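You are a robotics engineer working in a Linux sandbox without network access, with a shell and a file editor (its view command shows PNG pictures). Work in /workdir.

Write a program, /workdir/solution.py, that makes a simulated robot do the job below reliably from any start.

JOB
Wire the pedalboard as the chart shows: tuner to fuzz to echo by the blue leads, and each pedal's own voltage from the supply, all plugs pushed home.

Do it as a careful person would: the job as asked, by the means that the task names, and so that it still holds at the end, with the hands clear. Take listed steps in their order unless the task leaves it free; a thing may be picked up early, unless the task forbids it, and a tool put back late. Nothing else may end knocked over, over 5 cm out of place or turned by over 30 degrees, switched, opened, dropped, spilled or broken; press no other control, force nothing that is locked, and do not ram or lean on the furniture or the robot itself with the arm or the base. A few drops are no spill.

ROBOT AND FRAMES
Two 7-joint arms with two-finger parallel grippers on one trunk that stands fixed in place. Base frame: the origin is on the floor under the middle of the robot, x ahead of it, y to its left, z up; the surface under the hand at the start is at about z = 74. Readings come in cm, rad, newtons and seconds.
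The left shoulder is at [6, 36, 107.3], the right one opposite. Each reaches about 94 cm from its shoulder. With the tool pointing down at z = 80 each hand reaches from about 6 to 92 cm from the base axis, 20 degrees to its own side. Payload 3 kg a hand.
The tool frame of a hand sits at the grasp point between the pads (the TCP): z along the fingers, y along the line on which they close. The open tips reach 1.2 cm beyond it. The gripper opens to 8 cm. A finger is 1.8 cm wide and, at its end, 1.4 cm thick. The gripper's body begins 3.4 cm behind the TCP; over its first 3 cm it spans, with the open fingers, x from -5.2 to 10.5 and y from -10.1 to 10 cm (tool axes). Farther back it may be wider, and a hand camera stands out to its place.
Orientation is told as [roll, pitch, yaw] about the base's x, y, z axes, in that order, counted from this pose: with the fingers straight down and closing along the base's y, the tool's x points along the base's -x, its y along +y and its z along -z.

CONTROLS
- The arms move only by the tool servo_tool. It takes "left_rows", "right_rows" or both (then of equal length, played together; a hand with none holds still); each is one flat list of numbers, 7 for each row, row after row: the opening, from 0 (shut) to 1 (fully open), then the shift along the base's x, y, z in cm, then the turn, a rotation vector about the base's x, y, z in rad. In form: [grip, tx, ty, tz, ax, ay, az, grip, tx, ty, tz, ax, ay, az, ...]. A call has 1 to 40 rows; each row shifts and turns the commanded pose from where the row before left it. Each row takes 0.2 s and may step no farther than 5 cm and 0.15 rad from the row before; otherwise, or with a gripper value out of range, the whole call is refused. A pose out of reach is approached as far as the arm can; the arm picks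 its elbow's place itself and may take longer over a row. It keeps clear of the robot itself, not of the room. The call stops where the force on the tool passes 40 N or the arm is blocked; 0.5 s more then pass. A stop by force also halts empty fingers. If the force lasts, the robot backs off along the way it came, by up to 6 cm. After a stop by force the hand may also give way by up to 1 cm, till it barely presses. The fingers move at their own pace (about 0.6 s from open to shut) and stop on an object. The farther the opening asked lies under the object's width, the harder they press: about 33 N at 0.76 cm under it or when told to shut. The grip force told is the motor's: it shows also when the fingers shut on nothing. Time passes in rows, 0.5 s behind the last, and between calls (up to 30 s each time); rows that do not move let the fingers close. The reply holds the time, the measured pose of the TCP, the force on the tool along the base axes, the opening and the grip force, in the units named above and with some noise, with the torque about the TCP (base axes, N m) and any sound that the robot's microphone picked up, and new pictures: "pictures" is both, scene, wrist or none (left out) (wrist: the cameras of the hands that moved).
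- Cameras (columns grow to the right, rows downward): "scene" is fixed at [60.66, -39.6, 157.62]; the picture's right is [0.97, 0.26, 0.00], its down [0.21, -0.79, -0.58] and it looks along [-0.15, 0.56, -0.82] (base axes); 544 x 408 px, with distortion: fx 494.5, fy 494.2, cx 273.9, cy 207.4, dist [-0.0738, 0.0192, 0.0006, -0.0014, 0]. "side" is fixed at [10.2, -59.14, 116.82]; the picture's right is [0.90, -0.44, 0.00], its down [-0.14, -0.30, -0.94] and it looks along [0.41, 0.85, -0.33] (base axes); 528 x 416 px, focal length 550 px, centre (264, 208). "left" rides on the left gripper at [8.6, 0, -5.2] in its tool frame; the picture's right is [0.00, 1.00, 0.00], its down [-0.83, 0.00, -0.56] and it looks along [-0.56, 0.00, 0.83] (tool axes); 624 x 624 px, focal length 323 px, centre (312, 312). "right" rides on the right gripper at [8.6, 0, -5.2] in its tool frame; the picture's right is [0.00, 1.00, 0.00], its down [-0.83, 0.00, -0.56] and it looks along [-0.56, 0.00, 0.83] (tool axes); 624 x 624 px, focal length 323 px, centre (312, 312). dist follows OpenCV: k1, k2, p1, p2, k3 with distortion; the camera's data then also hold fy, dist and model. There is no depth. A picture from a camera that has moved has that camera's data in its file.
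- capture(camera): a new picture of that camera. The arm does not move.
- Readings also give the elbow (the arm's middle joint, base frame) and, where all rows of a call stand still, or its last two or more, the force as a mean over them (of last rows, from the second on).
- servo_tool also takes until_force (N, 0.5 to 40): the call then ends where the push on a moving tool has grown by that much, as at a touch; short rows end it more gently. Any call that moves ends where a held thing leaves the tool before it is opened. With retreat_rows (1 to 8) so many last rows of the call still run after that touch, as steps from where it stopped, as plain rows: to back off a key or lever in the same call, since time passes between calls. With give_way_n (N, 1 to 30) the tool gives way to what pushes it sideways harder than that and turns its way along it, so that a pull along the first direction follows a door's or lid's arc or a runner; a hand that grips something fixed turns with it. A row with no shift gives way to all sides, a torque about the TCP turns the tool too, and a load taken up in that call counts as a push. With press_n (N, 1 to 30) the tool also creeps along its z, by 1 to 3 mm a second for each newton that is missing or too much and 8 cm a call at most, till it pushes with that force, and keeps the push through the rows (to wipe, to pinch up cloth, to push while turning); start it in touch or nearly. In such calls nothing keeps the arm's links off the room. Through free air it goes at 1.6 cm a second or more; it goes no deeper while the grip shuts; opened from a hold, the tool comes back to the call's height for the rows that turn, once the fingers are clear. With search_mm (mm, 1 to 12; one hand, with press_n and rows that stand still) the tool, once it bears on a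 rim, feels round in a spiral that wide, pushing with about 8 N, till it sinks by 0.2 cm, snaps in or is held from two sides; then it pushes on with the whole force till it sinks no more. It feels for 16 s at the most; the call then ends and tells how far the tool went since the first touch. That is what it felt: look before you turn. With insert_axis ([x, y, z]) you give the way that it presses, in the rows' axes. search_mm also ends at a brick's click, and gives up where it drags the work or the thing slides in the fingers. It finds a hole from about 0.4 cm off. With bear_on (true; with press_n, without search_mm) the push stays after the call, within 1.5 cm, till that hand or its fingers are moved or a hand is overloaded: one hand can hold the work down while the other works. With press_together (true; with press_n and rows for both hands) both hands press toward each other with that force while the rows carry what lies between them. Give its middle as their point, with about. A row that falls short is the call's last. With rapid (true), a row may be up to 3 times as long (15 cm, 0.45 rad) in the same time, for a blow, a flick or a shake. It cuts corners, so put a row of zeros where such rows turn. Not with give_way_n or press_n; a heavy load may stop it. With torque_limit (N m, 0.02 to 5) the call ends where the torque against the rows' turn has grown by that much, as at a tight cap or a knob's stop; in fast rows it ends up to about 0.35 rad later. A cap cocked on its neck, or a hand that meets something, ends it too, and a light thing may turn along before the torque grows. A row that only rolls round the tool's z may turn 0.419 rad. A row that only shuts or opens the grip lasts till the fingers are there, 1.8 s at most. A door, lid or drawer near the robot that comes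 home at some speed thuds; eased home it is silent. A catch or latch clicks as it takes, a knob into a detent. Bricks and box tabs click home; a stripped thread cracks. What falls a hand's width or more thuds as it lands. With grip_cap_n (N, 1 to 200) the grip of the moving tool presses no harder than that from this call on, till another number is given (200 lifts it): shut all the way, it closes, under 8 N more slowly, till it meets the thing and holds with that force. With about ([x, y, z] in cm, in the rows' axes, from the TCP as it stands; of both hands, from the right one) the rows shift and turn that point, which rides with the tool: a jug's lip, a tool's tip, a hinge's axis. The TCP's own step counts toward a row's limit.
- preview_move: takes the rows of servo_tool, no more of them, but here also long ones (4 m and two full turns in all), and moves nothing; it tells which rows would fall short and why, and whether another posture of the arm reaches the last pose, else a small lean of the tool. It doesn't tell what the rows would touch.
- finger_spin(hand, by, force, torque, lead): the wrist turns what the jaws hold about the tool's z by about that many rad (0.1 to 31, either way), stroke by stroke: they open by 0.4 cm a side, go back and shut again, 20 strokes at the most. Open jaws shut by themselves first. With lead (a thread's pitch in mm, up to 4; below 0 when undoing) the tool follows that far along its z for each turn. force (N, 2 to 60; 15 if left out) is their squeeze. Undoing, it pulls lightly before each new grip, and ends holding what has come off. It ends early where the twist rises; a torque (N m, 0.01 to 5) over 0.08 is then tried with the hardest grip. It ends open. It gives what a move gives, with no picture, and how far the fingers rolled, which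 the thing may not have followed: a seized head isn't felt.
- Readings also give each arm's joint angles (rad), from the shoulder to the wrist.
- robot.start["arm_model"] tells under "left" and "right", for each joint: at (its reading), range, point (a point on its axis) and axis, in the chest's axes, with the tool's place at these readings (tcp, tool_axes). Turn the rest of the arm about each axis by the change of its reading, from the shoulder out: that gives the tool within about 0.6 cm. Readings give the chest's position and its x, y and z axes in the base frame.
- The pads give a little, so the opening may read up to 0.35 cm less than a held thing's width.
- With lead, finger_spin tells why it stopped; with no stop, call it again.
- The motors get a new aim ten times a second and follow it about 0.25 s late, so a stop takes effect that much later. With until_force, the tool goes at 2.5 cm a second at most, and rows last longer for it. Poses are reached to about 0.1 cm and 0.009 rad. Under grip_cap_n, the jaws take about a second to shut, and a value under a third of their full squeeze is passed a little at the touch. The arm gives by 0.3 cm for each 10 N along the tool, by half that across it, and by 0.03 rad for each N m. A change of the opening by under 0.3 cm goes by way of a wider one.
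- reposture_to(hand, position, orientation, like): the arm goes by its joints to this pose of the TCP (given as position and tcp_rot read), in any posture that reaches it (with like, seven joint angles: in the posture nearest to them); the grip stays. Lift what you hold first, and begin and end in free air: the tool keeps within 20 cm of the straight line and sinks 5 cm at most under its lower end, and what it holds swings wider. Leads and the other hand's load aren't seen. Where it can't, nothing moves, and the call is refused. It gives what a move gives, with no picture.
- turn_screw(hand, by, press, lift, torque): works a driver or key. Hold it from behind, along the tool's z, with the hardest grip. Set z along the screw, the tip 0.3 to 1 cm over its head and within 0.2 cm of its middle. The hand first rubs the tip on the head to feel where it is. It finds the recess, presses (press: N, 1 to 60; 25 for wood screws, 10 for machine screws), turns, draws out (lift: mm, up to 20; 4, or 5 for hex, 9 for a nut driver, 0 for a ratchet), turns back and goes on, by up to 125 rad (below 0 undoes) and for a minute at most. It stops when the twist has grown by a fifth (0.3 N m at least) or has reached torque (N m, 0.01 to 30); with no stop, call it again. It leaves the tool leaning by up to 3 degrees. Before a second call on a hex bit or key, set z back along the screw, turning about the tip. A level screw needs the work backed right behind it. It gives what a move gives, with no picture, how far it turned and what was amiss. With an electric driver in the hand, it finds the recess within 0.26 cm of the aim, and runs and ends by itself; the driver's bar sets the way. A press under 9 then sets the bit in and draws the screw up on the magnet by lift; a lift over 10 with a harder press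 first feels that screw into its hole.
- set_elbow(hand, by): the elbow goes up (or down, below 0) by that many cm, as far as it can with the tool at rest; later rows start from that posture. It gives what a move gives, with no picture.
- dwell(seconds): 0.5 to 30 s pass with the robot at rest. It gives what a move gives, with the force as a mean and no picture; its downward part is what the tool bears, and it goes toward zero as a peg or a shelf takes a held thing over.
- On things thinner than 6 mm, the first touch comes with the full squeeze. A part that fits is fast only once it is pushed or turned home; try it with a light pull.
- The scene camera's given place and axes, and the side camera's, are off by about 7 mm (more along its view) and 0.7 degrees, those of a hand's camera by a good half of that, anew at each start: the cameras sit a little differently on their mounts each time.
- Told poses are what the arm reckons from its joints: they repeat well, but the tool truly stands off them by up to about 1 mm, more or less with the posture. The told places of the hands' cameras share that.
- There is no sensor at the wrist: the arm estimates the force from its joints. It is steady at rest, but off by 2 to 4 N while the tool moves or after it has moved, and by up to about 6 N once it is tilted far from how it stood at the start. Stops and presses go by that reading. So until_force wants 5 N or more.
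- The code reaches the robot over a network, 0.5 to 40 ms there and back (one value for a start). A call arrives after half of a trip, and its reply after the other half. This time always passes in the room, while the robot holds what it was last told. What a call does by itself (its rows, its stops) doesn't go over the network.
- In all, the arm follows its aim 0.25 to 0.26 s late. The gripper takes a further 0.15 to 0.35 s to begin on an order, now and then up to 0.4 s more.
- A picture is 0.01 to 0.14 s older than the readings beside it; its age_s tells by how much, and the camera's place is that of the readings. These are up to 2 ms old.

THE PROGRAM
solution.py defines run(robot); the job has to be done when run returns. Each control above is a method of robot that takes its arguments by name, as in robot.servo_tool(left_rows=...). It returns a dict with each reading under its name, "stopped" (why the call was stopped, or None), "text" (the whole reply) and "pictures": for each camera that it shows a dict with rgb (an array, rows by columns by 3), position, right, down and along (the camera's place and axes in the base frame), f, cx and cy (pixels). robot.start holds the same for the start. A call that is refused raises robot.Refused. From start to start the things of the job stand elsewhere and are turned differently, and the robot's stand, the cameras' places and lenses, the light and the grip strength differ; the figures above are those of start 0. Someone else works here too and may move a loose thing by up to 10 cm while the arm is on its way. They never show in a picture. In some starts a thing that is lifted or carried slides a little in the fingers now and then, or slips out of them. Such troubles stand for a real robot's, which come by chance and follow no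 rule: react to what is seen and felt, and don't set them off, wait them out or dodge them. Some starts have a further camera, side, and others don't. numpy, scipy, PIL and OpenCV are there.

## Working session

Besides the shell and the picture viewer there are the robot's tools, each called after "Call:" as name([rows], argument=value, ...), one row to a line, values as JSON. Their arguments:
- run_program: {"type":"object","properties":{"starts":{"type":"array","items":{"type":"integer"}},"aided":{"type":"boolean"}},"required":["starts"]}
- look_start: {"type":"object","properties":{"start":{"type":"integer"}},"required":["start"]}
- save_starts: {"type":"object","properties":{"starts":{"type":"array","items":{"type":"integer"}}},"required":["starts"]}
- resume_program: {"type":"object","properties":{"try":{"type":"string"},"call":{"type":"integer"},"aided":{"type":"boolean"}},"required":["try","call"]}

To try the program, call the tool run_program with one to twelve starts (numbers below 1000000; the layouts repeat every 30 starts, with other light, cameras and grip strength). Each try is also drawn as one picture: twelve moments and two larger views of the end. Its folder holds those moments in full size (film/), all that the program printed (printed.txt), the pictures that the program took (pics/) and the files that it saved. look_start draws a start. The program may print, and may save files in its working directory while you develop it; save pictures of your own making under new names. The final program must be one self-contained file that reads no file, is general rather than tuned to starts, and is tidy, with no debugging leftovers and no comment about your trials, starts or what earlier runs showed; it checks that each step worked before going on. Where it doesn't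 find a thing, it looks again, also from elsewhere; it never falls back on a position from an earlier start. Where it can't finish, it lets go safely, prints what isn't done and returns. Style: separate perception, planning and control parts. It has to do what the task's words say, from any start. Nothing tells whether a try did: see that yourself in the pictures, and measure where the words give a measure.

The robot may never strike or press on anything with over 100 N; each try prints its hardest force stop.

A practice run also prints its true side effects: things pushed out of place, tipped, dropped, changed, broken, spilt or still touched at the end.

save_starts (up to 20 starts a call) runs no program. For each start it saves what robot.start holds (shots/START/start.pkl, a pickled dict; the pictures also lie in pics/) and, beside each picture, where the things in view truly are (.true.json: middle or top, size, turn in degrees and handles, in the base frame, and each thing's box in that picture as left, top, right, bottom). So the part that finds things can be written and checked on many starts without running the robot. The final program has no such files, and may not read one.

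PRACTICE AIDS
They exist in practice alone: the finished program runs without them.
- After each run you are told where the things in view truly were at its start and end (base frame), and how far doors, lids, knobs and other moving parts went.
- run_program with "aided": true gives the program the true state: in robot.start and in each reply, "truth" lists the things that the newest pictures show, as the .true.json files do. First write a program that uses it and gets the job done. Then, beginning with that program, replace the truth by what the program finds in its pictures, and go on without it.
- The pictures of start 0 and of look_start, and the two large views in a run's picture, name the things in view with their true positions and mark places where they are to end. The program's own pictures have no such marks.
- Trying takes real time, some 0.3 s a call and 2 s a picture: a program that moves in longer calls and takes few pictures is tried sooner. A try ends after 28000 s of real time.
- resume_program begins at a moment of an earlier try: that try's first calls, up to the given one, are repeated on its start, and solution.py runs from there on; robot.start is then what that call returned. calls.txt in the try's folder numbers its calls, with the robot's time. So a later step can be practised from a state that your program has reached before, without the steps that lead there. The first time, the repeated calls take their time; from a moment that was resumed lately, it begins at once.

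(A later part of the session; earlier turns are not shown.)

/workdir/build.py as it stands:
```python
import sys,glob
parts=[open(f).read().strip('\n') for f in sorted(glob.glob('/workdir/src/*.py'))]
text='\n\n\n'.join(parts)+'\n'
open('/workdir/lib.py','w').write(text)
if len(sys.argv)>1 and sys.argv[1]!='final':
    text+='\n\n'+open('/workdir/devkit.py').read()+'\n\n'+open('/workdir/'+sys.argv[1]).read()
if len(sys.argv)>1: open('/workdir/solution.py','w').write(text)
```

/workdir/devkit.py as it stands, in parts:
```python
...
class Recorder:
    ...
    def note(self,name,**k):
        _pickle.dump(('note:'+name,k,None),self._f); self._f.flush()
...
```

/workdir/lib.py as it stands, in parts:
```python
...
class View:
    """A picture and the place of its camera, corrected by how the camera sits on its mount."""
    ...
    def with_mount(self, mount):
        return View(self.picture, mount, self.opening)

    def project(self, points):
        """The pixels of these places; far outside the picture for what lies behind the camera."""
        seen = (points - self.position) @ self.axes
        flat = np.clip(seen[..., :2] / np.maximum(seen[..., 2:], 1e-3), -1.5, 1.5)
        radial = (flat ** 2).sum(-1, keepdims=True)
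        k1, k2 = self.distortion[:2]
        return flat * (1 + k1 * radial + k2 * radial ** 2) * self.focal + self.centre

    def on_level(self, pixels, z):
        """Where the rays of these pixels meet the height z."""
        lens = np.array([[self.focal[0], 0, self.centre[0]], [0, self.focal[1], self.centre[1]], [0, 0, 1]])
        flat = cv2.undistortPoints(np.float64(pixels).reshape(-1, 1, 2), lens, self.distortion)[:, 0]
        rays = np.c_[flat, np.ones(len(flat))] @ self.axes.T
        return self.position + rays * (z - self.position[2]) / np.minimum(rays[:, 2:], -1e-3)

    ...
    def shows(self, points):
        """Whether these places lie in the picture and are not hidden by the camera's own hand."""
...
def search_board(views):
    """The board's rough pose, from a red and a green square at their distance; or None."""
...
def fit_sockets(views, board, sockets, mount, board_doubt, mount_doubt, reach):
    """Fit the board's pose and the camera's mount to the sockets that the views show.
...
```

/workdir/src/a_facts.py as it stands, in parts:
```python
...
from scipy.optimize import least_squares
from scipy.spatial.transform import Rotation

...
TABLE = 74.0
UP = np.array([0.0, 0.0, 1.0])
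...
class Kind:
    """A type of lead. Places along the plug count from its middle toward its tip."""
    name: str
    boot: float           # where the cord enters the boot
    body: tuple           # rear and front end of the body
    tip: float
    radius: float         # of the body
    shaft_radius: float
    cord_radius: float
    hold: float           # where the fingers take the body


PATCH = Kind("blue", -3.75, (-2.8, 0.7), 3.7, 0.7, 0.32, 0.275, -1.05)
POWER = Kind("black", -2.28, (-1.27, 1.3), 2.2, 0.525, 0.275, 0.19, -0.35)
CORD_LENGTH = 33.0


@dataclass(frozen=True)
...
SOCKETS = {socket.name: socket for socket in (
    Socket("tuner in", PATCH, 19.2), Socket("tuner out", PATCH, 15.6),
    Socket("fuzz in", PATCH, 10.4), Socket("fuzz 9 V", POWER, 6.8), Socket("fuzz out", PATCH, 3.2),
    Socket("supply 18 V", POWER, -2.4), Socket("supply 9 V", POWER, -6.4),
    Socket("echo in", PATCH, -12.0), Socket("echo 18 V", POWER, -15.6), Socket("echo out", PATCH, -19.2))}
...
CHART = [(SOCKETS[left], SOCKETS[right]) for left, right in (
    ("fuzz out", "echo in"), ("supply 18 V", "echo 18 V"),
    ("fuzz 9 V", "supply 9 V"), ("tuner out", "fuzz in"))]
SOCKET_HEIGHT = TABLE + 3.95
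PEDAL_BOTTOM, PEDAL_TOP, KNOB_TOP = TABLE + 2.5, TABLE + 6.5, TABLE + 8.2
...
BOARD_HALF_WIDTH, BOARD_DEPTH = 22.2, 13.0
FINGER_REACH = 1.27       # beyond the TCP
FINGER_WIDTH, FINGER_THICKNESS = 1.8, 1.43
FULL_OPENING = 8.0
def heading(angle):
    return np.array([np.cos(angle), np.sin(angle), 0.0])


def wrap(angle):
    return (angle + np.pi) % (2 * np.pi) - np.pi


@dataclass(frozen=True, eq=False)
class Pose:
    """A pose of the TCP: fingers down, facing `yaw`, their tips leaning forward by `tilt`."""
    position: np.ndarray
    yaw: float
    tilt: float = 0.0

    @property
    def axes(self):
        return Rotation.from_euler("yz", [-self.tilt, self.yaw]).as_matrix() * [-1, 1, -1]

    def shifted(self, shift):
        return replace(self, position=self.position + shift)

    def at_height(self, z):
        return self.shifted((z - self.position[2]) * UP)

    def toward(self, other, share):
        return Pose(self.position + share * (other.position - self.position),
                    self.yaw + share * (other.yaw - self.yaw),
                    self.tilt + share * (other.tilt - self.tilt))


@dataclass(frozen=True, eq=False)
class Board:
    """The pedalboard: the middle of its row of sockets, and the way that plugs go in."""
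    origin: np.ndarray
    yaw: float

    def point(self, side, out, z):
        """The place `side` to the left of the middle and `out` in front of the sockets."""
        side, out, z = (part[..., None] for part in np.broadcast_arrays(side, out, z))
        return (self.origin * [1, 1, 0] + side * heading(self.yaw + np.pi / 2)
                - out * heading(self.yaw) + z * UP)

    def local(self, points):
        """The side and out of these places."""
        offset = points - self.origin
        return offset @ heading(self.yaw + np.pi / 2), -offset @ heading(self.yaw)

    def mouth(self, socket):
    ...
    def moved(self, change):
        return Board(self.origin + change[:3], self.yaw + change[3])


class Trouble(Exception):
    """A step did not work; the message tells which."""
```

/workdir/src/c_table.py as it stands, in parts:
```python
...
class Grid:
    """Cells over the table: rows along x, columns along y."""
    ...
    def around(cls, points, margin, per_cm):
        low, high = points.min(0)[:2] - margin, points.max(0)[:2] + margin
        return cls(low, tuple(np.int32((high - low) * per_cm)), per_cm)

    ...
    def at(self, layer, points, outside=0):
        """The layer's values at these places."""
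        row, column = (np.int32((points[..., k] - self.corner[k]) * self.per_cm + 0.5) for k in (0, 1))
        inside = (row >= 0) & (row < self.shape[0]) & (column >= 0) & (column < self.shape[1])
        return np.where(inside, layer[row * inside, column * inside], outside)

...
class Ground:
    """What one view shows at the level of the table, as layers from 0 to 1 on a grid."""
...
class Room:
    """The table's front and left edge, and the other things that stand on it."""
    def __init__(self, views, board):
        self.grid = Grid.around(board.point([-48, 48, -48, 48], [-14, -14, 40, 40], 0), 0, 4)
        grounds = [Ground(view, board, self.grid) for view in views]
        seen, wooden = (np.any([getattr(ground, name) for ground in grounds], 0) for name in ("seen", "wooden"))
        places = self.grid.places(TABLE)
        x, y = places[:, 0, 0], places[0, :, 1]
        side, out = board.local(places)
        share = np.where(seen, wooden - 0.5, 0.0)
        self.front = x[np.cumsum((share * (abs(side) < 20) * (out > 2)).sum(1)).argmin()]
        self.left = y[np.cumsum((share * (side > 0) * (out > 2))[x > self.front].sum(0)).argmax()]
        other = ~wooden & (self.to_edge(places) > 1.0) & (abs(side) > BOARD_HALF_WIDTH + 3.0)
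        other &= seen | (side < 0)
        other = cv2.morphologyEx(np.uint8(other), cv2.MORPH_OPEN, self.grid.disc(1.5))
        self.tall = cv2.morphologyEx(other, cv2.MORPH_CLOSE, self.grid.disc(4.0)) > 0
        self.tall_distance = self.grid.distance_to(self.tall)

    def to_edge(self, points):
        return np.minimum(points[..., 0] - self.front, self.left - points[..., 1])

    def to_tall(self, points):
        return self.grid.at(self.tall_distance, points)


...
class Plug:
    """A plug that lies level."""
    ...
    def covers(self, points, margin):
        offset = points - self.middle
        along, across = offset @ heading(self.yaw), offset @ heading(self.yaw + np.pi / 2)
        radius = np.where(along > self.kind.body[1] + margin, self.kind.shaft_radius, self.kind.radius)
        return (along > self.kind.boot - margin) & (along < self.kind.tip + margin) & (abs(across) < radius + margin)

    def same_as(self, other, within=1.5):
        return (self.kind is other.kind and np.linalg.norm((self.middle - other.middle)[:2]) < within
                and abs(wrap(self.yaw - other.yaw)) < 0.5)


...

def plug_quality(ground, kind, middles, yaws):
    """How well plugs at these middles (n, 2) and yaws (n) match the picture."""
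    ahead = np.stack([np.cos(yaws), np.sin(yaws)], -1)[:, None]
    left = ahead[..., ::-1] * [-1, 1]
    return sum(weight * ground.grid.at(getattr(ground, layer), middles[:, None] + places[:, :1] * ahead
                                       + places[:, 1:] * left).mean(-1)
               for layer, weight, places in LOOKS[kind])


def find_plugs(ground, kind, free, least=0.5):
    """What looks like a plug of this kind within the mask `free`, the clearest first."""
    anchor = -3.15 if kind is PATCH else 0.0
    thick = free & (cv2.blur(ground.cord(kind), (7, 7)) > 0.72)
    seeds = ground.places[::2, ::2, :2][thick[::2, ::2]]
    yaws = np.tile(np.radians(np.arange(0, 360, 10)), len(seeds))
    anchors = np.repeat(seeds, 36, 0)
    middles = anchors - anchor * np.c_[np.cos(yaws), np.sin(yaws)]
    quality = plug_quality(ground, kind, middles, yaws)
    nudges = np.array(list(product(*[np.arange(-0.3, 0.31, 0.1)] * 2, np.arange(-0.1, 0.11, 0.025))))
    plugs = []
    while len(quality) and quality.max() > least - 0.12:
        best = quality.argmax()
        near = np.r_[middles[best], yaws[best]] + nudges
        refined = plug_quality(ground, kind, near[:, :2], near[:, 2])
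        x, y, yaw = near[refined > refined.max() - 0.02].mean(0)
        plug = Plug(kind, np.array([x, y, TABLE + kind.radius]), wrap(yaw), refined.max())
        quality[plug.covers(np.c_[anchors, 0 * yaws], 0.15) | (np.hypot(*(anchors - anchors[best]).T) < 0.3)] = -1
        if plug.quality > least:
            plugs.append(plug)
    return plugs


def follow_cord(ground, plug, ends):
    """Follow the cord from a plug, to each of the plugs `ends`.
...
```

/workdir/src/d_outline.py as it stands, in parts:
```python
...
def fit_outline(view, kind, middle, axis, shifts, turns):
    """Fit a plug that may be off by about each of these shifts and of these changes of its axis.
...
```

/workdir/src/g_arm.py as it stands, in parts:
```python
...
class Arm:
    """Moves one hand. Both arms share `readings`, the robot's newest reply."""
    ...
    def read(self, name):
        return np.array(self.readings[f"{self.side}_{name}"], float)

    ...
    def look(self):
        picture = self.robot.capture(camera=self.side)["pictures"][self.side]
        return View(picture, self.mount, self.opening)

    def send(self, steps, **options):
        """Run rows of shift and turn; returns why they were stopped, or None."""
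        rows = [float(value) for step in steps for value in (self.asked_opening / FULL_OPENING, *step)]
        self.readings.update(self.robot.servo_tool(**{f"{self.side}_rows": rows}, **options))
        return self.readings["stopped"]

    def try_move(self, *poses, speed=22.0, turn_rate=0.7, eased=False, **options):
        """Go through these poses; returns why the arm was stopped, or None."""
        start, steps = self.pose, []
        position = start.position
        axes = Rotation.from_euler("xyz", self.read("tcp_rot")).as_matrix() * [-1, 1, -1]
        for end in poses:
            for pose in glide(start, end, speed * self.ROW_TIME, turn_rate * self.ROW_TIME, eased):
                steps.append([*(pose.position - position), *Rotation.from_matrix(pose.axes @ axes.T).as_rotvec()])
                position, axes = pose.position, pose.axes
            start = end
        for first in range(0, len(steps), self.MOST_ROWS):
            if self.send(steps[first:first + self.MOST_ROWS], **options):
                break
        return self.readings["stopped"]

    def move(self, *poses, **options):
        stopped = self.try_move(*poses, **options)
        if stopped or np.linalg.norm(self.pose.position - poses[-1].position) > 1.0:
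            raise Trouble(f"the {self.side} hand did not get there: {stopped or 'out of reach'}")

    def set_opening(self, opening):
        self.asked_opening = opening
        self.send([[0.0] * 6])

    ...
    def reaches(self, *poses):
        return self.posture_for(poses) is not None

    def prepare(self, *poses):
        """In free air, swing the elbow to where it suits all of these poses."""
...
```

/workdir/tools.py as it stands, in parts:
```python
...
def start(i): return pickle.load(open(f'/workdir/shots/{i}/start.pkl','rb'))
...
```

View /workdir/tmp/a.png

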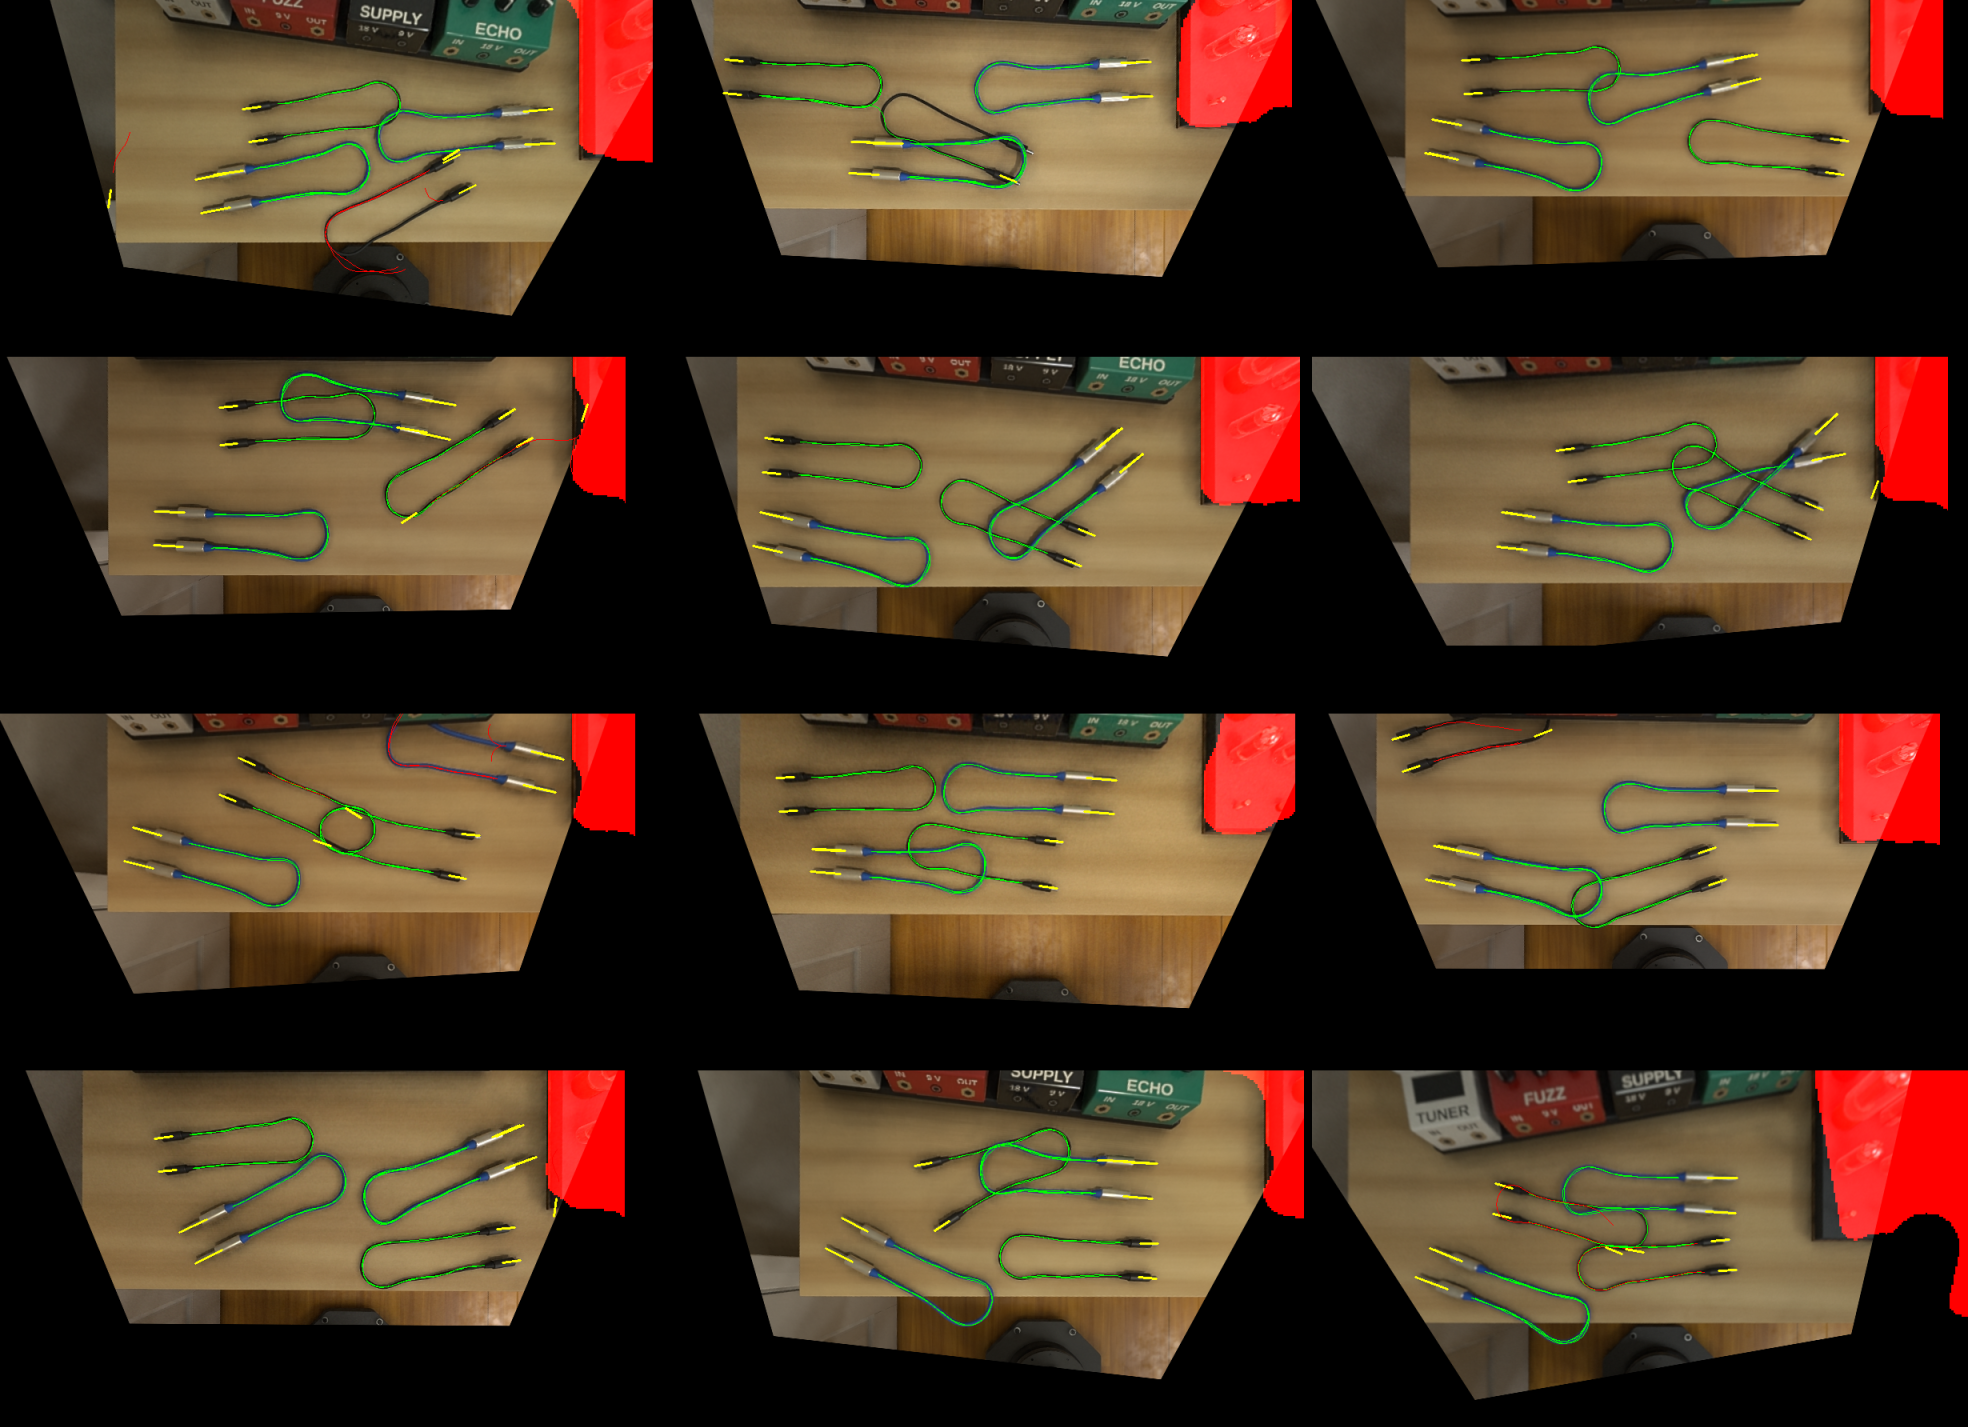

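```bash
cd /workdir && python - <<'EOF'
s=open('src/c_table.py').read()
s=s.replace('''        other = ~wooden & (self.to_edge(places) > 1.0) & (abs(side) > BOARD_HALF_WIDTH + 3.0)
''','''        other = ~wooden & (self.to_edge(places) > 1.0) & (abs(side) > BOARD_HALF_WIDTH + np.where(out > 3, -3, 3))
''')
s=s.replace('''def find_plugs(ground, kind, free, least=0.5):
    """What looks like a plug of this kind within the mask `free`, the clearest first."""
    anchor = -3.15 if kind is PATCH else 0.0
    thick = free & (cv2.blur(ground.cord(kind), (7, 7)) > 0.72)
    seeds = ground.places[::2, ::2, :2][thick[::2, ::2]]
''','''def find_plugs(ground, room, kind, least):
    """What looks like a plug of this kind on the table, the clearest first."""
    anchor = -3.15 if kind is PATCH else 0.0
    thick = cv2.blur(ground.cord(kind), (7, 7)) > 0.72
    seeds = ground.places[::2, ::2, :2][thick[::2, ::2]]
    seeds = seeds[(room.to_edge(seeds) > -1.0) & (room.to_tall(seeds) > 0.5)]
''')
s=s.replace('''        if plug.quality > least:
            plugs.append(plug)
    return plugs
''','''        plugs.append(plug)
    plugs.sort(key=lambda plug: -plug.quality)
    return [plug for k, plug in enumerate(plugs)
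            if plug.quality > least and not any(better.covers(plug.middle, 0.2) for better in plugs[:k])]
''')
s+='''

@dataclass(frozen=True, eq=False)
class Lead:
    """A lead as seen: its loose plugs, and its cord from the first of them on."""
    plugs: tuple
    cord: np.ndarray

    @property
    def kind(self):
        return self.plugs[0].kind

    def distance_to(self, points):
        spine = np.concatenate([self.cord] + [plug.point(np.linspace(self.kind.boot, self.kind.tip, 9))[:, :2]
                                              for plug in self.plugs])
        return cKDTree(spine).query(points[..., :2])[0]


def seated_plug(board, socket):
    """A plug that is home in this socket."""
    return Plug(socket.kind, board.point(socket.side, socket.kind.seated, board.origin[2]), board.yaw)


def find_loose_leads(ground, plugs):
    """Pair plugs of one kind by their cords. A clear plug without a partner stands for a lead too."""
    ways = {plug: follow_cord(ground, plug, plugs) for plug in plugs}
    links = sorted(((ways[first][k], first, second) for first in plugs for k, second in enumerate(plugs)
                    if first is not second),
                   key=lambda link: link[0][0] - 10 * (link[1].quality + link[2].quality))
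    leads, left = [], list(plugs)
    for (flaws, cord), first, second in links:
        if flaws < MOST_FLAWS and first in left and second in left:
            leads.append(Lead((first, second), cord))
            left = [plug for plug in left if plug not in (first, second)]
    return leads + [Lead((plug,), ways[plug][-1][1]) for plug in left if plug.quality > CLEAR_PLUG]


def find_other_end(ground, plugs, seated, strangers):
    """The lead that hangs on the plug `seated`, or None. `strangers` belonged to other leads before."""
    kind = seated.kind
    boot = ground.view.on_level(ground.view.project(seated.point(kind.boot)), ground.places[0, 0, 2])[0]
    anchor = replace(seated, middle=boot - kind.boot * heading(seated.yaw))
    ways = {plug: follow_cord(ground, plug, plugs + [anchor]) for plug in plugs}

    def doubt(plug):
        others = [ways[first][k][0] for first in plugs for k, second in enumerate(plugs)
                  if len({first, second, plug}) == 3]
        return (min(ways[plug][-2][0], 1.5 * MOST_FLAWS) + 0.5 * min(others + [MOST_FLAWS])
                + MOST_FLAWS * any(plug.same_as(stranger, 1.0) for stranger in strangers) - 15 * plug.quality)

    plug = min(plugs, key=doubt, default=None)
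    if plug is None or ways[plug][-2][0] > 2 * MOST_FLAWS:
        return None
    return Lead((plug,), ways[plug][-2][1])
'''
s=s.replace('''def plug_quality(''','''LIKELY_PLUG, CLEAR_PLUG = 0.58, 0.72
MOST_FLAWS = 12.0


def plug_quality(''').replace('}\n\n\nLIKELY','}\nLIKELY')
open('src/c_table.py','w').write(s)

s=open('src/a_facts.py').read()
s=s.replace("from scipy.spatial.transform","from scipy.spatial import cKDTree\nfrom scipy.spatial.transform")
a=s.index('    radius: float '); b=s.index('CORD_LENGTH')
s=s[:a]+'''    radius: float         # of the body
    shaft_radius: float
    cord_radius: float
    hold: float           # where the fingers take the body
    seated: float         # how far its middle stays outside the socket
    push: float           # the force that surely sends it home


PATCH = Kind("blue", -3.75, (-2.8, 0.7), 3.7, 0.7, 0.32, 0.275, -1.05, 0.75, 19.0)
POWER = Kind("black", -2.28, (-1.27, 1.3), 2.2, 0.525, 0.275, 0.19, -0.3, 1.35, 13.0)
'''+s[b:]
open('src/a_facts.py','w').write(s)

s=open('src/d_outline.py').read()
s+='''

@dataclass(frozen=True, eq=False)
class Hold:
    """How a plug sits in the hand: its middle in the tool's axes, and the hand's tilt that levels it."""
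    kind: Kind
    middle: np.ndarray
    tilt: float

    @classmethod
    def of(cls, plug, pose):
        """What comes of shutting the fingers on this plug at this pose."""
        ahead = (plug.middle - pose.position) @ heading(plug.yaw)
        offset = ahead * heading(pose.yaw) + (plug.middle - pose.position) * UP
        return cls(plug.kind, offset @ pose.axes, pose.tilt)

    def pose_for(self, plug):
        """The hand's pose that brings the held plug to the place of `plug`."""
        pose = Pose(plug.middle, plug.yaw, self.tilt)
        return pose.shifted(-pose.axes @ self.middle)


def measure_hold(view, pose, expected):
    """How the plug sits in the hand at `pose`, and how well it shows."""
    ahead, left, up = Rotation.from_euler("yz", [expected.tilt - pose.tilt, pose.yaw]).as_matrix().T
    middle, axis, match = fit_outline(view, expected.kind, pose.position + pose.axes @ expected.middle, ahead,
                                      [0.45 * ahead, 0.25 * up, 0.07 * left], [0.1 * up])
    return Hold(expected.kind, (middle - pose.position) @ pose.axes, pose.tilt - np.arcsin(axis[2])), match


def measure_seat(view, seated):
    """How far the plug in a socket stands out beyond `seated`, and how well it shows."""
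    ahead = heading(seated.yaw)
    middle, _, match = fit_outline(view, seated.kind, seated.middle, ahead,
                                   [0.4 * seated.kind.tip * ahead, 0.06 * np.cross(UP, ahead)], [])
    return (seated.middle - middle) @ ahead, match
'''
open('src/d_outline.py','w').write(s)
EOF
cat > src/f_plan.py <<'EOF'
# ======================================================================================
# Planning: grasps, and the ways to the sockets
# ======================================================================================

FREE_HEIGHT = TABLE + 13.0     # of the TCP: the hand passes over everything on the table
CARRY_HEIGHT = TABLE + 9.0
HANG_HEIGHT = TABLE + 38.0     # of the TCP: a lead hangs clear of the table
HANG_BEHIND = 8.0              # its lower plug then hangs so far behind the TCP
TALL_TOP = TABLE + 11.0
WALL_ROOM = 6.5                # the hand may reach so far past the table's left edge


def box_points(xs, ys, z):
    return np.array(list(product(xs, ys, [z])))


HAND_UNDERSIDE = np.concatenate([
    box_points([-2.1, 0.0, 2.1], np.linspace(-10.1, 10.1, 15), -3.45),
    box_points([-5.2, -3.7], [-1.6, 1.6], -4.5),
    box_points([4.0, 6.5, 8.5, 10.5], [-2.6, 0.0, 2.6], -3.3)])


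def finger_points(inner, outer):
    """Places on the ends of both fingers, in the tool's axes, between these distances from the TCP."""
    across = np.linspace(inner, outer, 7)
    return box_points(np.linspace(-0.5, 0.5, 7) * FINGER_WIDTH, np.r_[-across, across], FINGER_REACH)


@dataclass(frozen=True, eq=False)
class Scene:
    """What is known of the table at one moment."""
    board: Board
    room: Room
    ground: Ground
    plugs: list
    filled: frozenset

    def clearance(self, pose, opening):
        """How far the hand stays from the board, the plugs in it, the wall and other things."""
        fingers = finger_points(opening / 2, opening / 2 + FINGER_THICKNESS)
        points = pose.position + np.r_[HAND_UNDERSIDE, fingers] @ pose.axes.T
        side, out = self.board.local(points)
        boxes = [(0.0, 21.3, 0.2, PEDAL_TOP), (0.0, 21.0, -2.2, KNOB_TOP), (0.0, BOARD_HALF_WIDTH, 0.7, PEDAL_BOTTOM)]
        boxes += [(socket.side, socket.kind.radius, socket.kind.seated - socket.kind.boot,
                   SOCKET_HEIGHT + socket.kind.radius - 0.3) for socket in self.filled]
        gaps = [np.maximum.reduce([abs(side - middle) - half, out - front, -BOARD_DEPTH - out, points[:, 2] - top])
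                for middle, half, front, top in boxes]
        gaps += [np.maximum(self.room.to_tall(points) - 0.3, points[:, 2] - TALL_TOP),
                 self.room.left + WALL_ROOM - points[:, 1]]
        return np.min(gaps)


@dataclass(frozen=True, eq=False)
class Grasp:
    pose: Pose
    opening: float
    width: float          # of what the fingers shut on
    cost: float


def grasps_at(scene, place, direction, radius, own=None):
    """Ways to take a round thing that runs along `direction`. Fingers at a slant turn it as they shut."""
    grasps = []
    for slant, tilt in product(np.radians(np.arange(-50, 51, 10)), (0.0, 0.14, 0.26)):
        height = TABLE + 0.08 + FINGER_REACH * np.cos(tilt) + FINGER_WIDTH / 2 * np.sin(tilt)
        pose = Pose(place, wrap(direction + slant), tilt).at_height(height)
        pose = pose.shifted(-(height - TABLE - radius) * np.tan(tilt) * heading(pose.yaw))
        opening = FINGER_WIDTH * np.tan(abs(slant)) + 2 * radius / np.cos(slant) + 1.2
        clearance = scene.clearance(pose, opening)
        if clearance < 0.35 or abs(pose.yaw) > 2.9:
            continue
        under, between = (pose.position + finger_points(*span) @ pose.axes.T for span in (
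            (opening / 2, opening / 2 + FINGER_THICKNESS + 0.15), (0.0, opening / 2)))
        between = between[abs((between - place) @ heading(direction + np.pi / 2)) > radius + 0.25]
        cost = (1.5 * slant ** 2 + 3.0 * tilt + 0.6 * max(1.2 - clearance, 0)
                + 7.0 * scene.ground.grid.at(scene.ground.solid, under).mean()
                + 5.0 * scene.ground.grid.at(scene.ground.solid, between).mean()
                + 4.0 * sum(plug.covers(np.r_[under, between], 0.1).any() for plug in scene.plugs
                            if plug is not own and plug.quality > CLEAR_PLUG))
        grasps.append(Grasp(pose, opening, 2 * radius, cost))
    return grasps


def plug_grasps(scene, plug):
    """Ways to take a plug by its body with its tip ahead, the best first."""
    kind = plug.kind
    spare = 0.55 if kind is PATCH else 0.3
    return sorted((replace(grasp, cost=grasp.cost + 0.5 * abs(shift)) for shift in (0.0, -spare, spare)
                   for grasp in grasps_at(scene, plug.point(kind.hold + shift), plug.yaw, kind.radius, plug)),
                  key=lambda grasp: grasp.cost)


def hauls(scene, lead):
    """Ways to take a lead anywhere and draw it toward the middle of the table: grasps and their shifts."""
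    kind, board = lead.kind, scene.board
    grasps = [grasp for plug in lead.plugs for turn in (0.0, np.pi)
              for grasp in grasps_at(scene, plug.point(np.mean(kind.body)), plug.yaw + turn, kind.radius, plug)]
    for before, place, after in zip(lead.cord[2::3], lead.cord[3::3], lead.cord[4::3]):
        if scene.ground.grid.at(scene.ground.cord(kind), place) > 0.6 and scene.room.to_edge(place) > 1.5:
            direction = np.arctan2(*(after - before)[::-1])
            grasps += [replace(grasp, cost=grasp.cost + 0.5) for turn in (0.0, np.pi)
                       for grasp in grasps_at(scene, np.r_[place, TABLE], direction + turn, kind.cord_radius)]
    plug_side, plug_out = board.local(np.mean([plug.middle for plug in lead.plugs], 0))
    for grasp in grasps:
        side, out = board.local(grasp.pose.position)
        side += np.clip(-plug_side / 2, -9.0, 9.0)
        out = np.clip(out + 14.0 - plug_out, 11.0, 18.0)
        yield grasp, (board.point(side, out, 0.0) - grasp.pose.position) * [1, 1, 0]


def ready_pose(board, socket, tilt):
    """In front of a socket, where the hand's camera sees both it and the held plug."""
    return Pose(board.point(socket.side, 12.5, TABLE + 6.3), board.yaw, tilt)


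def way_in(board, socket, hold):
    """The hand's poses: above the place before the socket, lined up before it, and home."""
    home = hold.pose_for(seated_plug(board, socket))
    lined_up = home.shifted(-(socket.kind.tip - socket.kind.seated + 0.7) * heading(board.yaw))
    return lined_up.shifted(2.0 * UP), lined_up, home


def landing_sides(scene, lead, socket, mate):
    """Where to let a hanging lead down, so that its lower plug comes to lie in the open; the best first."""
    board, toward_mate = scene.board, np.sign(mate.side - socket.side)
    sides = socket.side + np.arange(-16, 17, 2.0)
    across, out = np.meshgrid(np.arange(-4, 4.01, 0.2), np.arange(7, 17, 0.4))
    costs = []
    for side in sides:
        places = board.point(side + LANDS_BESIDE[lead.kind] * toward_mate + across, out, TABLE)
        clutter = (scene.ground.grid.at(scene.ground.solid, places) * (lead.distance_to(places) > 1.1)).mean()
        touch = board.point(side, 16.0, TABLE)
        room = min(scene.room.to_edge(touch) + 1, scene.room.to_tall(places).min() + 1, scene.room.to_tall(touch) - 1,
                   scene.room.left - places[..., 1].max())
        costs.append(15 * clutter + 0.02 * abs(side - (socket.side + mate.side) / 2) + 2.0 * max(4 - room, 0)
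                     + 0.06 * max((socket.side - side) * toward_mate, 0))
    return sides[np.argsort(costs)]


LANDS_BESIDE = {PATCH: 5.0, POWER: 1.5}


def hang_route(board, grasp_pose, landing):
    """Lift a lead till it hangs over the middle of the table, turn it to the board and let it down."""
    def hanging(side, out, yaw):
        return Pose(board.point(side, out, HANG_HEIGHT) + HANG_BEHIND * heading(yaw), yaw, grasp_pose.tilt)

    raised = grasp_pose.at_height(CARRY_HEIGHT)
    lifted = hanging(np.clip(board.local(grasp_pose.position)[0], -8.0, 8.0), 14.5, grasp_pose.yaw)
    down = Pose(board.point(landing, 11.0, TABLE + 7.0), board.yaw, grasp_pose.tilt)
    return (raised, raised.toward(lifted, 0.75).at_height(TABLE + 22.0), lifted,
            hanging(landing, 16.0, board.yaw), down)


def carry_route(board, grasp_pose, socket):
    """Carry a lead's second plug, low, to the place in front of its socket."""
    return (grasp_pose.at_height(CARRY_HEIGHT),
            ready_pose(board, socket, grasp_pose.tilt).at_height(CARRY_HEIGHT))
EOF
cat > src/h_job.py <<'EOF'
# ======================================================================================
# Control: the job
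# ======================================================================================

@dataclass(frozen=True, eq=False)
class Step:
    """Take `plug` of `lead` and put it into `socket`; with `landing`, by way of letting the lead hang."""
    lead: Lead
    plug: Plug
    socket: Socket
    landing: float = None

    def route(self, board, pose):
        if self.landing is None:
            return carry_route(board, pose, self.socket)
        return hang_route(board, pose, self.landing)

    def poses(self, board, grasp):
        """Every pose on the way."""
        pose = grasp.pose
        return (pose.at_height(FREE_HEIGHT), pose, *self.route(board, pose), ready_pose(board, self.socket, pose.tilt),
                way_in(board, self.socket, Hold.of(self.plug, pose))[-1])


class Job:
    MOST_STEPS = 30
    SURVEYS = ((0.0, 12.0), (14.0, 14.0), (-14.0, 14.0))

    def __init__(self, robot):
        self.robot, self.readings = robot, dict(robot.start)
        self.left, self.right = (Arm(robot, side, self.readings) for side in ("left", "right"))
        self.arm = self.left
        self.board = self.room = None
        self.filled = set()
        self.strangers = []
        self.mishaps = []

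    def run(self):
        self.right.park()
        self.find_board()
        for _ in range(self.MOST_STEPS):
            try:
                if self.open_wires():
                    self.next_step()
                elif self.inspect():
                    return
            except (Trouble, self.robot.Refused) as trouble:
                print("Trouble:", trouble)
                self.let_go()

    def open_wires(self):
        return [wire for wire in CHART if not self.filled.issuperset(wire)]

    # ---- Looking -------------------------------------------------------------------

    def use(self, arm):
        if arm is not self.arm:
            self.arm.park()
            self.arm = arm
        if not arm.calibrated:
            self.calibrate()

    def overlook(self, side, out):
        self.arm.asked_opening = FULL_OPENING
        self.arm.travel(Pose(self.board.point(side, out, TABLE + 27.0), self.board.yaw, -0.15))
        return self.arm.look()

    def find_board(self):
        """Find the board, at first roughly and then by its sockets, and map the table around it."""
        self.board = search_board([View(picture) for picture in self.robot.start["pictures"].values()])
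        for x, y in ((45, 20), (55, 5), (60, 28), (45, -10)):
            if self.board is None:
                self.left.travel(Pose(np.array([x, y, HANG_HEIGHT]), 0.0))
                scene = View(self.robot.capture(camera="scene")["pictures"]["scene"])
                self.board = search_board([self.left.look(), scene])
        if self.board is None:
            raise Trouble("the pedalboard is nowhere to be seen")
        views = [self.overlook(side, 12.0) for side in (12.0, 0.0, -12.0)]
        self.board = search_board(views) or self.board
        self.calibrate()
        self.room = Room([view.with_mount(self.left.mount) for view in views], self.board)

    def calibrate(self):
        """Look at the sockets from several sides, to learn how the hand's camera sits."""
        arm, board, views = self.arm, self.board, []
        stands = [(-13, 13, 15, 0.45, 0.25), (-3, 13, 14, -0.4, 0.25), (0, 8, 12, 0, 0),
                  (3, 13, 14, 0.4, 0.25), (13, 13, 15, -0.45, 0.25)]
        if arm is self.right:
            stands = [(-24, 13, 15, 0.5, 0.25), (-18, 9, 13, 0.0, 0.1), (-12, 13, 14, -0.3, 0.25),
                      (-12, 12, 13, 0.5, 0.25), (-6, 12, 14, 0.1, 0.25)]
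        for side, out, height, turn, tilt in stands:
            pose = Pose(board.point(side, out, TABLE + height), board.yaw + turn, tilt)
            if arm.reaches(pose):
                arm.travel(pose)
                views.append(arm.look())
        doubt = [1.0, 1.0, 0.05, 0.05] if arm is self.left else [0.1, 0.1, 0.05, 0.004]
        board, mount, agreeing = fit_sockets(views, board, self.empty_sockets(), arm.mount, doubt,
                                             [0.4, 0.4, 0.5, 0.008, 0.008, 0.008], 1.0)
        if len(agreeing) < 4:
            raise Trouble(f"the {arm.side} camera does not find the sockets")
        arm.mount, arm.calibrated = mount, True
        if arm is self.left:
            self.board = board

    def empty_sockets(self):
        return [socket for socket in SOCKETS.values() if socket not in self.filled]

    def check_board(self, view):
        """Find the board anew if this overview shows it elsewhere."""
        rough = search_board([view])
        if rough is None or (np.linalg.norm(rough.origin - self.board.origin) < 2.0
                             and abs(rough.yaw - self.board.yaw) < 0.08):
            return view
        print("The board has moved.")
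        self.board = rough
        self.calibrate()
        return self.overlook(*self.SURVEYS[0])

    def scene(self, view, around, margin, least=LIKELY_PLUG):
        ground = Ground(view, self.board, Grid.around(around.reshape(-1, 3), margin, 10))
        plugs = [plug for kind in (PATCH, POWER) for plug in find_plugs(ground, self.room, kind, least)[:6]]
        return Scene(self.board, self.room, ground, plugs, frozenset(self.filled))

    def survey(self, side, out):
        self.use(self.left)
        view = self.check_board(self.overlook(side, out))
        return self.scene(view, self.board.point([-38, 38], [[0], [30]], 0), 1.0)

    # ---- Choosing what to do next ---------------------------------------------------

    def next_step(self):
        begun = [wire for wire in self.open_wires() if self.filled.intersection(wire)]
        if begun:
            self.finish_wire(*sorted(begun[0], key=lambda socket: socket not in self.filled))
        else:
            self.begin_wire()

    def wariness(self, grasp):
        """The added cost of a grasp like one that has failed."""
        return sum(0.7 + 1.3 * (abs(pose.yaw - grasp.pose.yaw) < 0.25) for pose in self.mishaps
                   if np.linalg.norm(pose.position - grasp.pose.position) < 1.5)

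    def first_feasible(self, options, poses_of, arms=None, most=5.0):
        """Of (cost, grasp, what) options the cheapest that an arm can do, as (arm, grasp, what); or None."""
        ranked = sorted(((cost + grasp.cost + self.wariness(grasp) + 0.8 * (arm is self.right), arm, grasp, what)
                         for cost, grasp, what in options for arm in arms or (self.left, self.right)
                         if grasp.cost + self.wariness(grasp) < most), key=lambda option: option[0])
        for _, arm, grasp, what in ranked[:400]:
            if arm.reaches(*poses_of(grasp, what)):
                return arm, grasp, what
        return None

    def begin_wire(self):
        for stand in self.SURVEYS:
            scene = self.survey(*stand)
            leads = [lead for kind in {wire[0].kind for wire in self.open_wires()}
                     for lead in find_loose_leads(scene.ground, [plug for plug in scene.plugs if plug.kind is kind])]
            choice = self.first_feasible(first_steps(scene, leads, self.open_wires()),
                                         lambda grasp, step: step.poses(self.board, grasp), most=3.0)
            if choice:
                self.strangers = [plug for plug in scene.plugs if plug not in choice[2].lead.plugs]
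                return self.carry_out(*choice)
            if self.haul(scene, leads):
                return None
        raise Trouble("no loose lead can be taken")

    def finish_wire(self, done, socket):
        for stand in self.SURVEYS:
            scene = self.survey(*stand)
            lead = find_other_end(scene.ground, [plug for plug in scene.plugs if plug.kind is socket.kind],
                                  seated_plug(self.board, done), self.strangers)
            if lead:
                step = Step(lead, lead.plugs[0], socket)
                choice = self.first_feasible([(0.0, grasp, step) for grasp in plug_grasps(scene, step.plug)],
                                             lambda grasp, step: step.poses(self.board, grasp))
                if choice:
                    return self.carry_out(*choice)
                break
        return self.lay_again(scene, lead, done, socket)

    # ---- Handling ------------------------------------------------------------------

    def carry_out(self, arm, grasp, step):
        print(f"Taking a {step.plug.kind.name} plug to {step.socket.name} with the {arm.side} hand.")
        self.use(arm)
        arm.asked_opening = grasp.opening
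        arm.prepare(*step.poses(self.board, grasp))
        arm.move(grasp.pose.at_height(FREE_HEIGHT))
        self.mishaps.append(grasp.pose)

        scene = self.scene(arm.look(), step.plug.middle, 9.0, least=0.5)
        plug = next((plug for plug in scene.plugs if plug.same_as(step.plug)), None)
        if plug is None:
            raise Trouble("the plug is not where it was seen")
        step, planned = replace(step, plug=plug), self.mishaps.pop()
        choice = self.first_feasible([(abs(other.pose.yaw - planned.yaw), other, step)
                                      for other in plug_grasps(scene, plug)],
                                     lambda grasp, step: step.poses(self.board, grasp), [arm])
        grasp = choice[1] if choice else grasp
        self.mishaps.append(grasp.pose)
        if choice is None:
            raise Trouble("there is no room for the fingers")
        pose = self.take(grasp)
        self.follow(step.route(self.board, pose))
        self.plug_in(step.socket, Hold.of(plug, pose))
        self.mishaps.pop()

    def take(self, grasp):
        """Go down on a thing and shut the fingers; returns the pose in which they hold it."""
        arm = self.arm
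        arm.asked_opening = grasp.opening
        arm.move(grasp.pose.at_height(FREE_HEIGHT - 1.0))
        if arm.try_move(grasp.pose, speed=2.5, until_force=8.0):
            if arm.pose.position[2] > grasp.pose.position[2] + 0.55:
                raise Trouble("something is in the way of the fingers")
            arm.try_move(arm.pose.shifted(0.08 * UP))
        arm.set_opening(0.0)
        if not grasp.width - 0.3 < arm.opening < grasp.width + 0.12:
            opening = arm.opening
            arm.set_opening(grasp.opening)
            raise Trouble(f"the fingers shut to {opening:.2f} cm, not to {grasp.width:.2f} cm")
        return arm.pose

    def follow(self, route):
        if len(route) == 2:
            self.arm.move(*route, speed=10.0)
            return
        raised, midway, lifted, turned, down = route
        self.arm.move(raised, midway, lifted, speed=12.0)
        self.arm.move(turned, speed=14.0, turn_rate=0.6, eased=True)
        self.arm.move(down, speed=10.0)

    def plug_in(self, socket, hold):
        arm, kind = self.arm, socket.kind
        for attempt in range(4):
            arm.move(ready_pose(self.board, socket, hold.tilt), speed=10.0)
            view = arm.look()
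            hold, match = measure_hold(view, arm.pose, hold)
            if match < 0.25 or not -0.25 < hold.tilt < 0.5:
                raise Trouble("the plug does not sit well in the fingers")
            board, _, agreeing = fit_sockets([view], self.board, [socket], arm.mount, [0.2, 0.2, 0.2, 0.001], [0] * 6, 0.7)
            if not agreeing:
                raise Trouble(f"{socket.name} is not where it was")
            above, lined_up, home = way_in(board, socket, hold)
            arm.move(above, lined_up, speed=8.0)
            if self.push_home(home, kind, search=attempt > 0):
                arm.set_opening(2 * kind.radius + 0.8)
                self.filled.add(socket)
                arm.move(arm.pose.at_height(FREE_HEIGHT), speed=10.0)
                print("  seat", np.round(measure_seat(arm.look(), seated_plug(board, socket)), 2))
                return
            arm.move(lined_up, above, speed=5.0)
        raise Trouble(f"the plug does not go into {socket.name}")

    def push_home(self, home, kind, search):
        """Push the lined-up plug in, and take the load off the arm; returns whether it snapped home."""
        arm, ahead = self.arm, heading(home.yaw)
        idle = arm.read("force")
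        if search:
            arm.send([[0.0] * 6] * 5, press_n=kind.push - 2, search_mm=4, insert_axis=ahead.tolist())
        else:
            arm.try_move(home.shifted(1.1 * ahead), speed=1.5, until_force=kind.push)
        snapped = "snap" in self.readings["text"]
        print("  push", snapped, np.round((home.position - arm.pose.position) @ ahead, 2), np.round(arm.read("force") - idle, 1), self.readings["stopped"])
        load = (idle - arm.read("force")) @ ahead
        arm.send([[*(-0.03 * max(load, 0) * ahead), 0, 0, 0]])
        return snapped

    def haul(self, scene, leads):
        """Draw a lead that cannot be taken by a plug toward the middle; returns whether there was a way."""
        def poses_of(grasp, shift):
            return grasp.pose.at_height(FREE_HEIGHT), grasp.pose, grasp.pose.shifted(shift)

        options = [(0.0, grasp, shift) for lead in leads for grasp, shift in hauls(scene, lead)
                   if np.linalg.norm(shift) > 3.0 and all(
                       scene.clearance(grasp.pose.shifted(share * shift + 0.6 * UP), grasp.opening) > 0.35
                       for share in np.linspace(0, 1, 7))]
        choice = self.first_feasible(options, poses_of)
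        if choice is None:
            return False
        arm, grasp, shift = choice
        print(f"Drawing a lead into the open with the {arm.side} hand.")
        self.use(arm)
        arm.asked_opening = grasp.opening
        arm.prepare(*poses_of(grasp, shift))
        arm.move(grasp.pose.at_height(FREE_HEIGHT))
        self.mishaps.append(grasp.pose)
        pose = self.take(grasp).shifted(0.6 * UP)
        arm.try_move(pose, pose.shifted(shift), speed=2.5, until_force=12.0)
        arm.set_opening(grasp.width + 1.0)
        arm.move(arm.pose.at_height(FREE_HEIGHT))
        return True

    def lay_again(self, scene, lead, done, socket):
        raise SystemError("lay again")

    def inspect(self):
        return True

    def let_go(self):
        """Lay down what the hand holds, and rise."""
        arm = self.arm
        if arm.asked_opening == 0.0:
            if arm.opening > 0.2:
                side, out = self.board.local(arm.pose.position)
                over = replace(arm.pose, position=self.board.point(np.clip(side, -16, 18), np.clip(out, 12, 15), 0.0))
                arm.try_move(over.at_height(max(arm.pose.position[2], CARRY_HEIGHT)), over.at_height(CARRY_HEIGHT), speed=10.0)
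                arm.try_move(over.at_height(TABLE + 2.0), speed=2.5, until_force=8.0)
            arm.set_opening(arm.opening + 1.2)
        if arm.pose.position[2] < FREE_HEIGHT:
            arm.try_move(arm.pose.at_height(FREE_HEIGHT), speed=10.0)


def first_steps(scene, leads, wires):
    """Ways to begin a wire, as (cost, grasp, step). A lead that lies on others comes before them."""
    for lead in leads:
        crossed = sum(other.kind is not lead.kind and other.distance_to(lead.cord).min() < 0.6 for other in leads)
        wire = next(wire for wire in wires if wire[0].kind is lead.kind)
        middle = scene.board.point((wire[0].side + wire[1].side) / 2, 12.0, TABLE)
        for plug, cord in zip(lead.plugs, (lead.cord, lead.cord[::-1])):
            bends_left = (cord[-1] - plug.middle[:2]) @ heading(plug.yaw + np.pi / 2)[:2] > 0
            cost = (1.2 * CHART.index(wire) + crossed * (-0.5 if lead.kind is PATCH else 1.5)
                    + np.linalg.norm(plug.middle - middle) / 30 + 3 * (1 - plug.quality))
            grasps = plug_grasps(scene, plug)
            for twisted, (socket, mate) in enumerate((wire[::-1], wire) if bends_left else (wire, wire[::-1])):
                for rank, landing in enumerate(landing_sides(scene, lead, socket, mate)[:6:2]):
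                    step = Step(lead, plug, socket, landing)
                    yield from ((cost + 1.5 * twisted + 0.3 * rank, grasp, step) for grasp in grasps[:25])


def run(robot):
    Job(robot).run()
EOF
python - <<'EOF'
s=open('/workdir/src/g_arm.py').read()
s+='''
    def travel(self, pose):
        self.prepare(pose)
        self.move(pose)

    def park(self):
        """Go up and aside, out of the other arm's way."""
        self.asked_opening = FULL_OPENING
        self.travel(Pose(np.array([42.0, 32.0 * self.kinematics.outward, TABLE + 37.0]), 0.0))
'''
s=s.replace('''        """Go through these poses; returns why the arm was stopped, or None."""
''','''        """Go through these poses; returns why the arm was stopped, or None."""
''')
open('/workdir/src/g_arm.py','w').write(s)
EOF
cat > dev.py <<'EOF'
_run=run
def run(robot):
    import builtins
    robot=Recorder(robot); job=Job(robot); t0=_time.time()
    def log(*a):
        robot.note(' '.join(map(str,a))); builtins.print('%.0f'%job.readings['t'],*a,flush=True)
    globals()['print']=log
    try: job.run()
    finally:
        job.robot.note('end',board=(job.board.origin,job.board.yaw),mounts=(job.left.mount,job.right.mount))
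        builtins.print('real %.0f'%(_time.time()-t0),len(job.filled))
EOF
python build.py dev.py; python -c "import solution"
```

```text
(no output)
```

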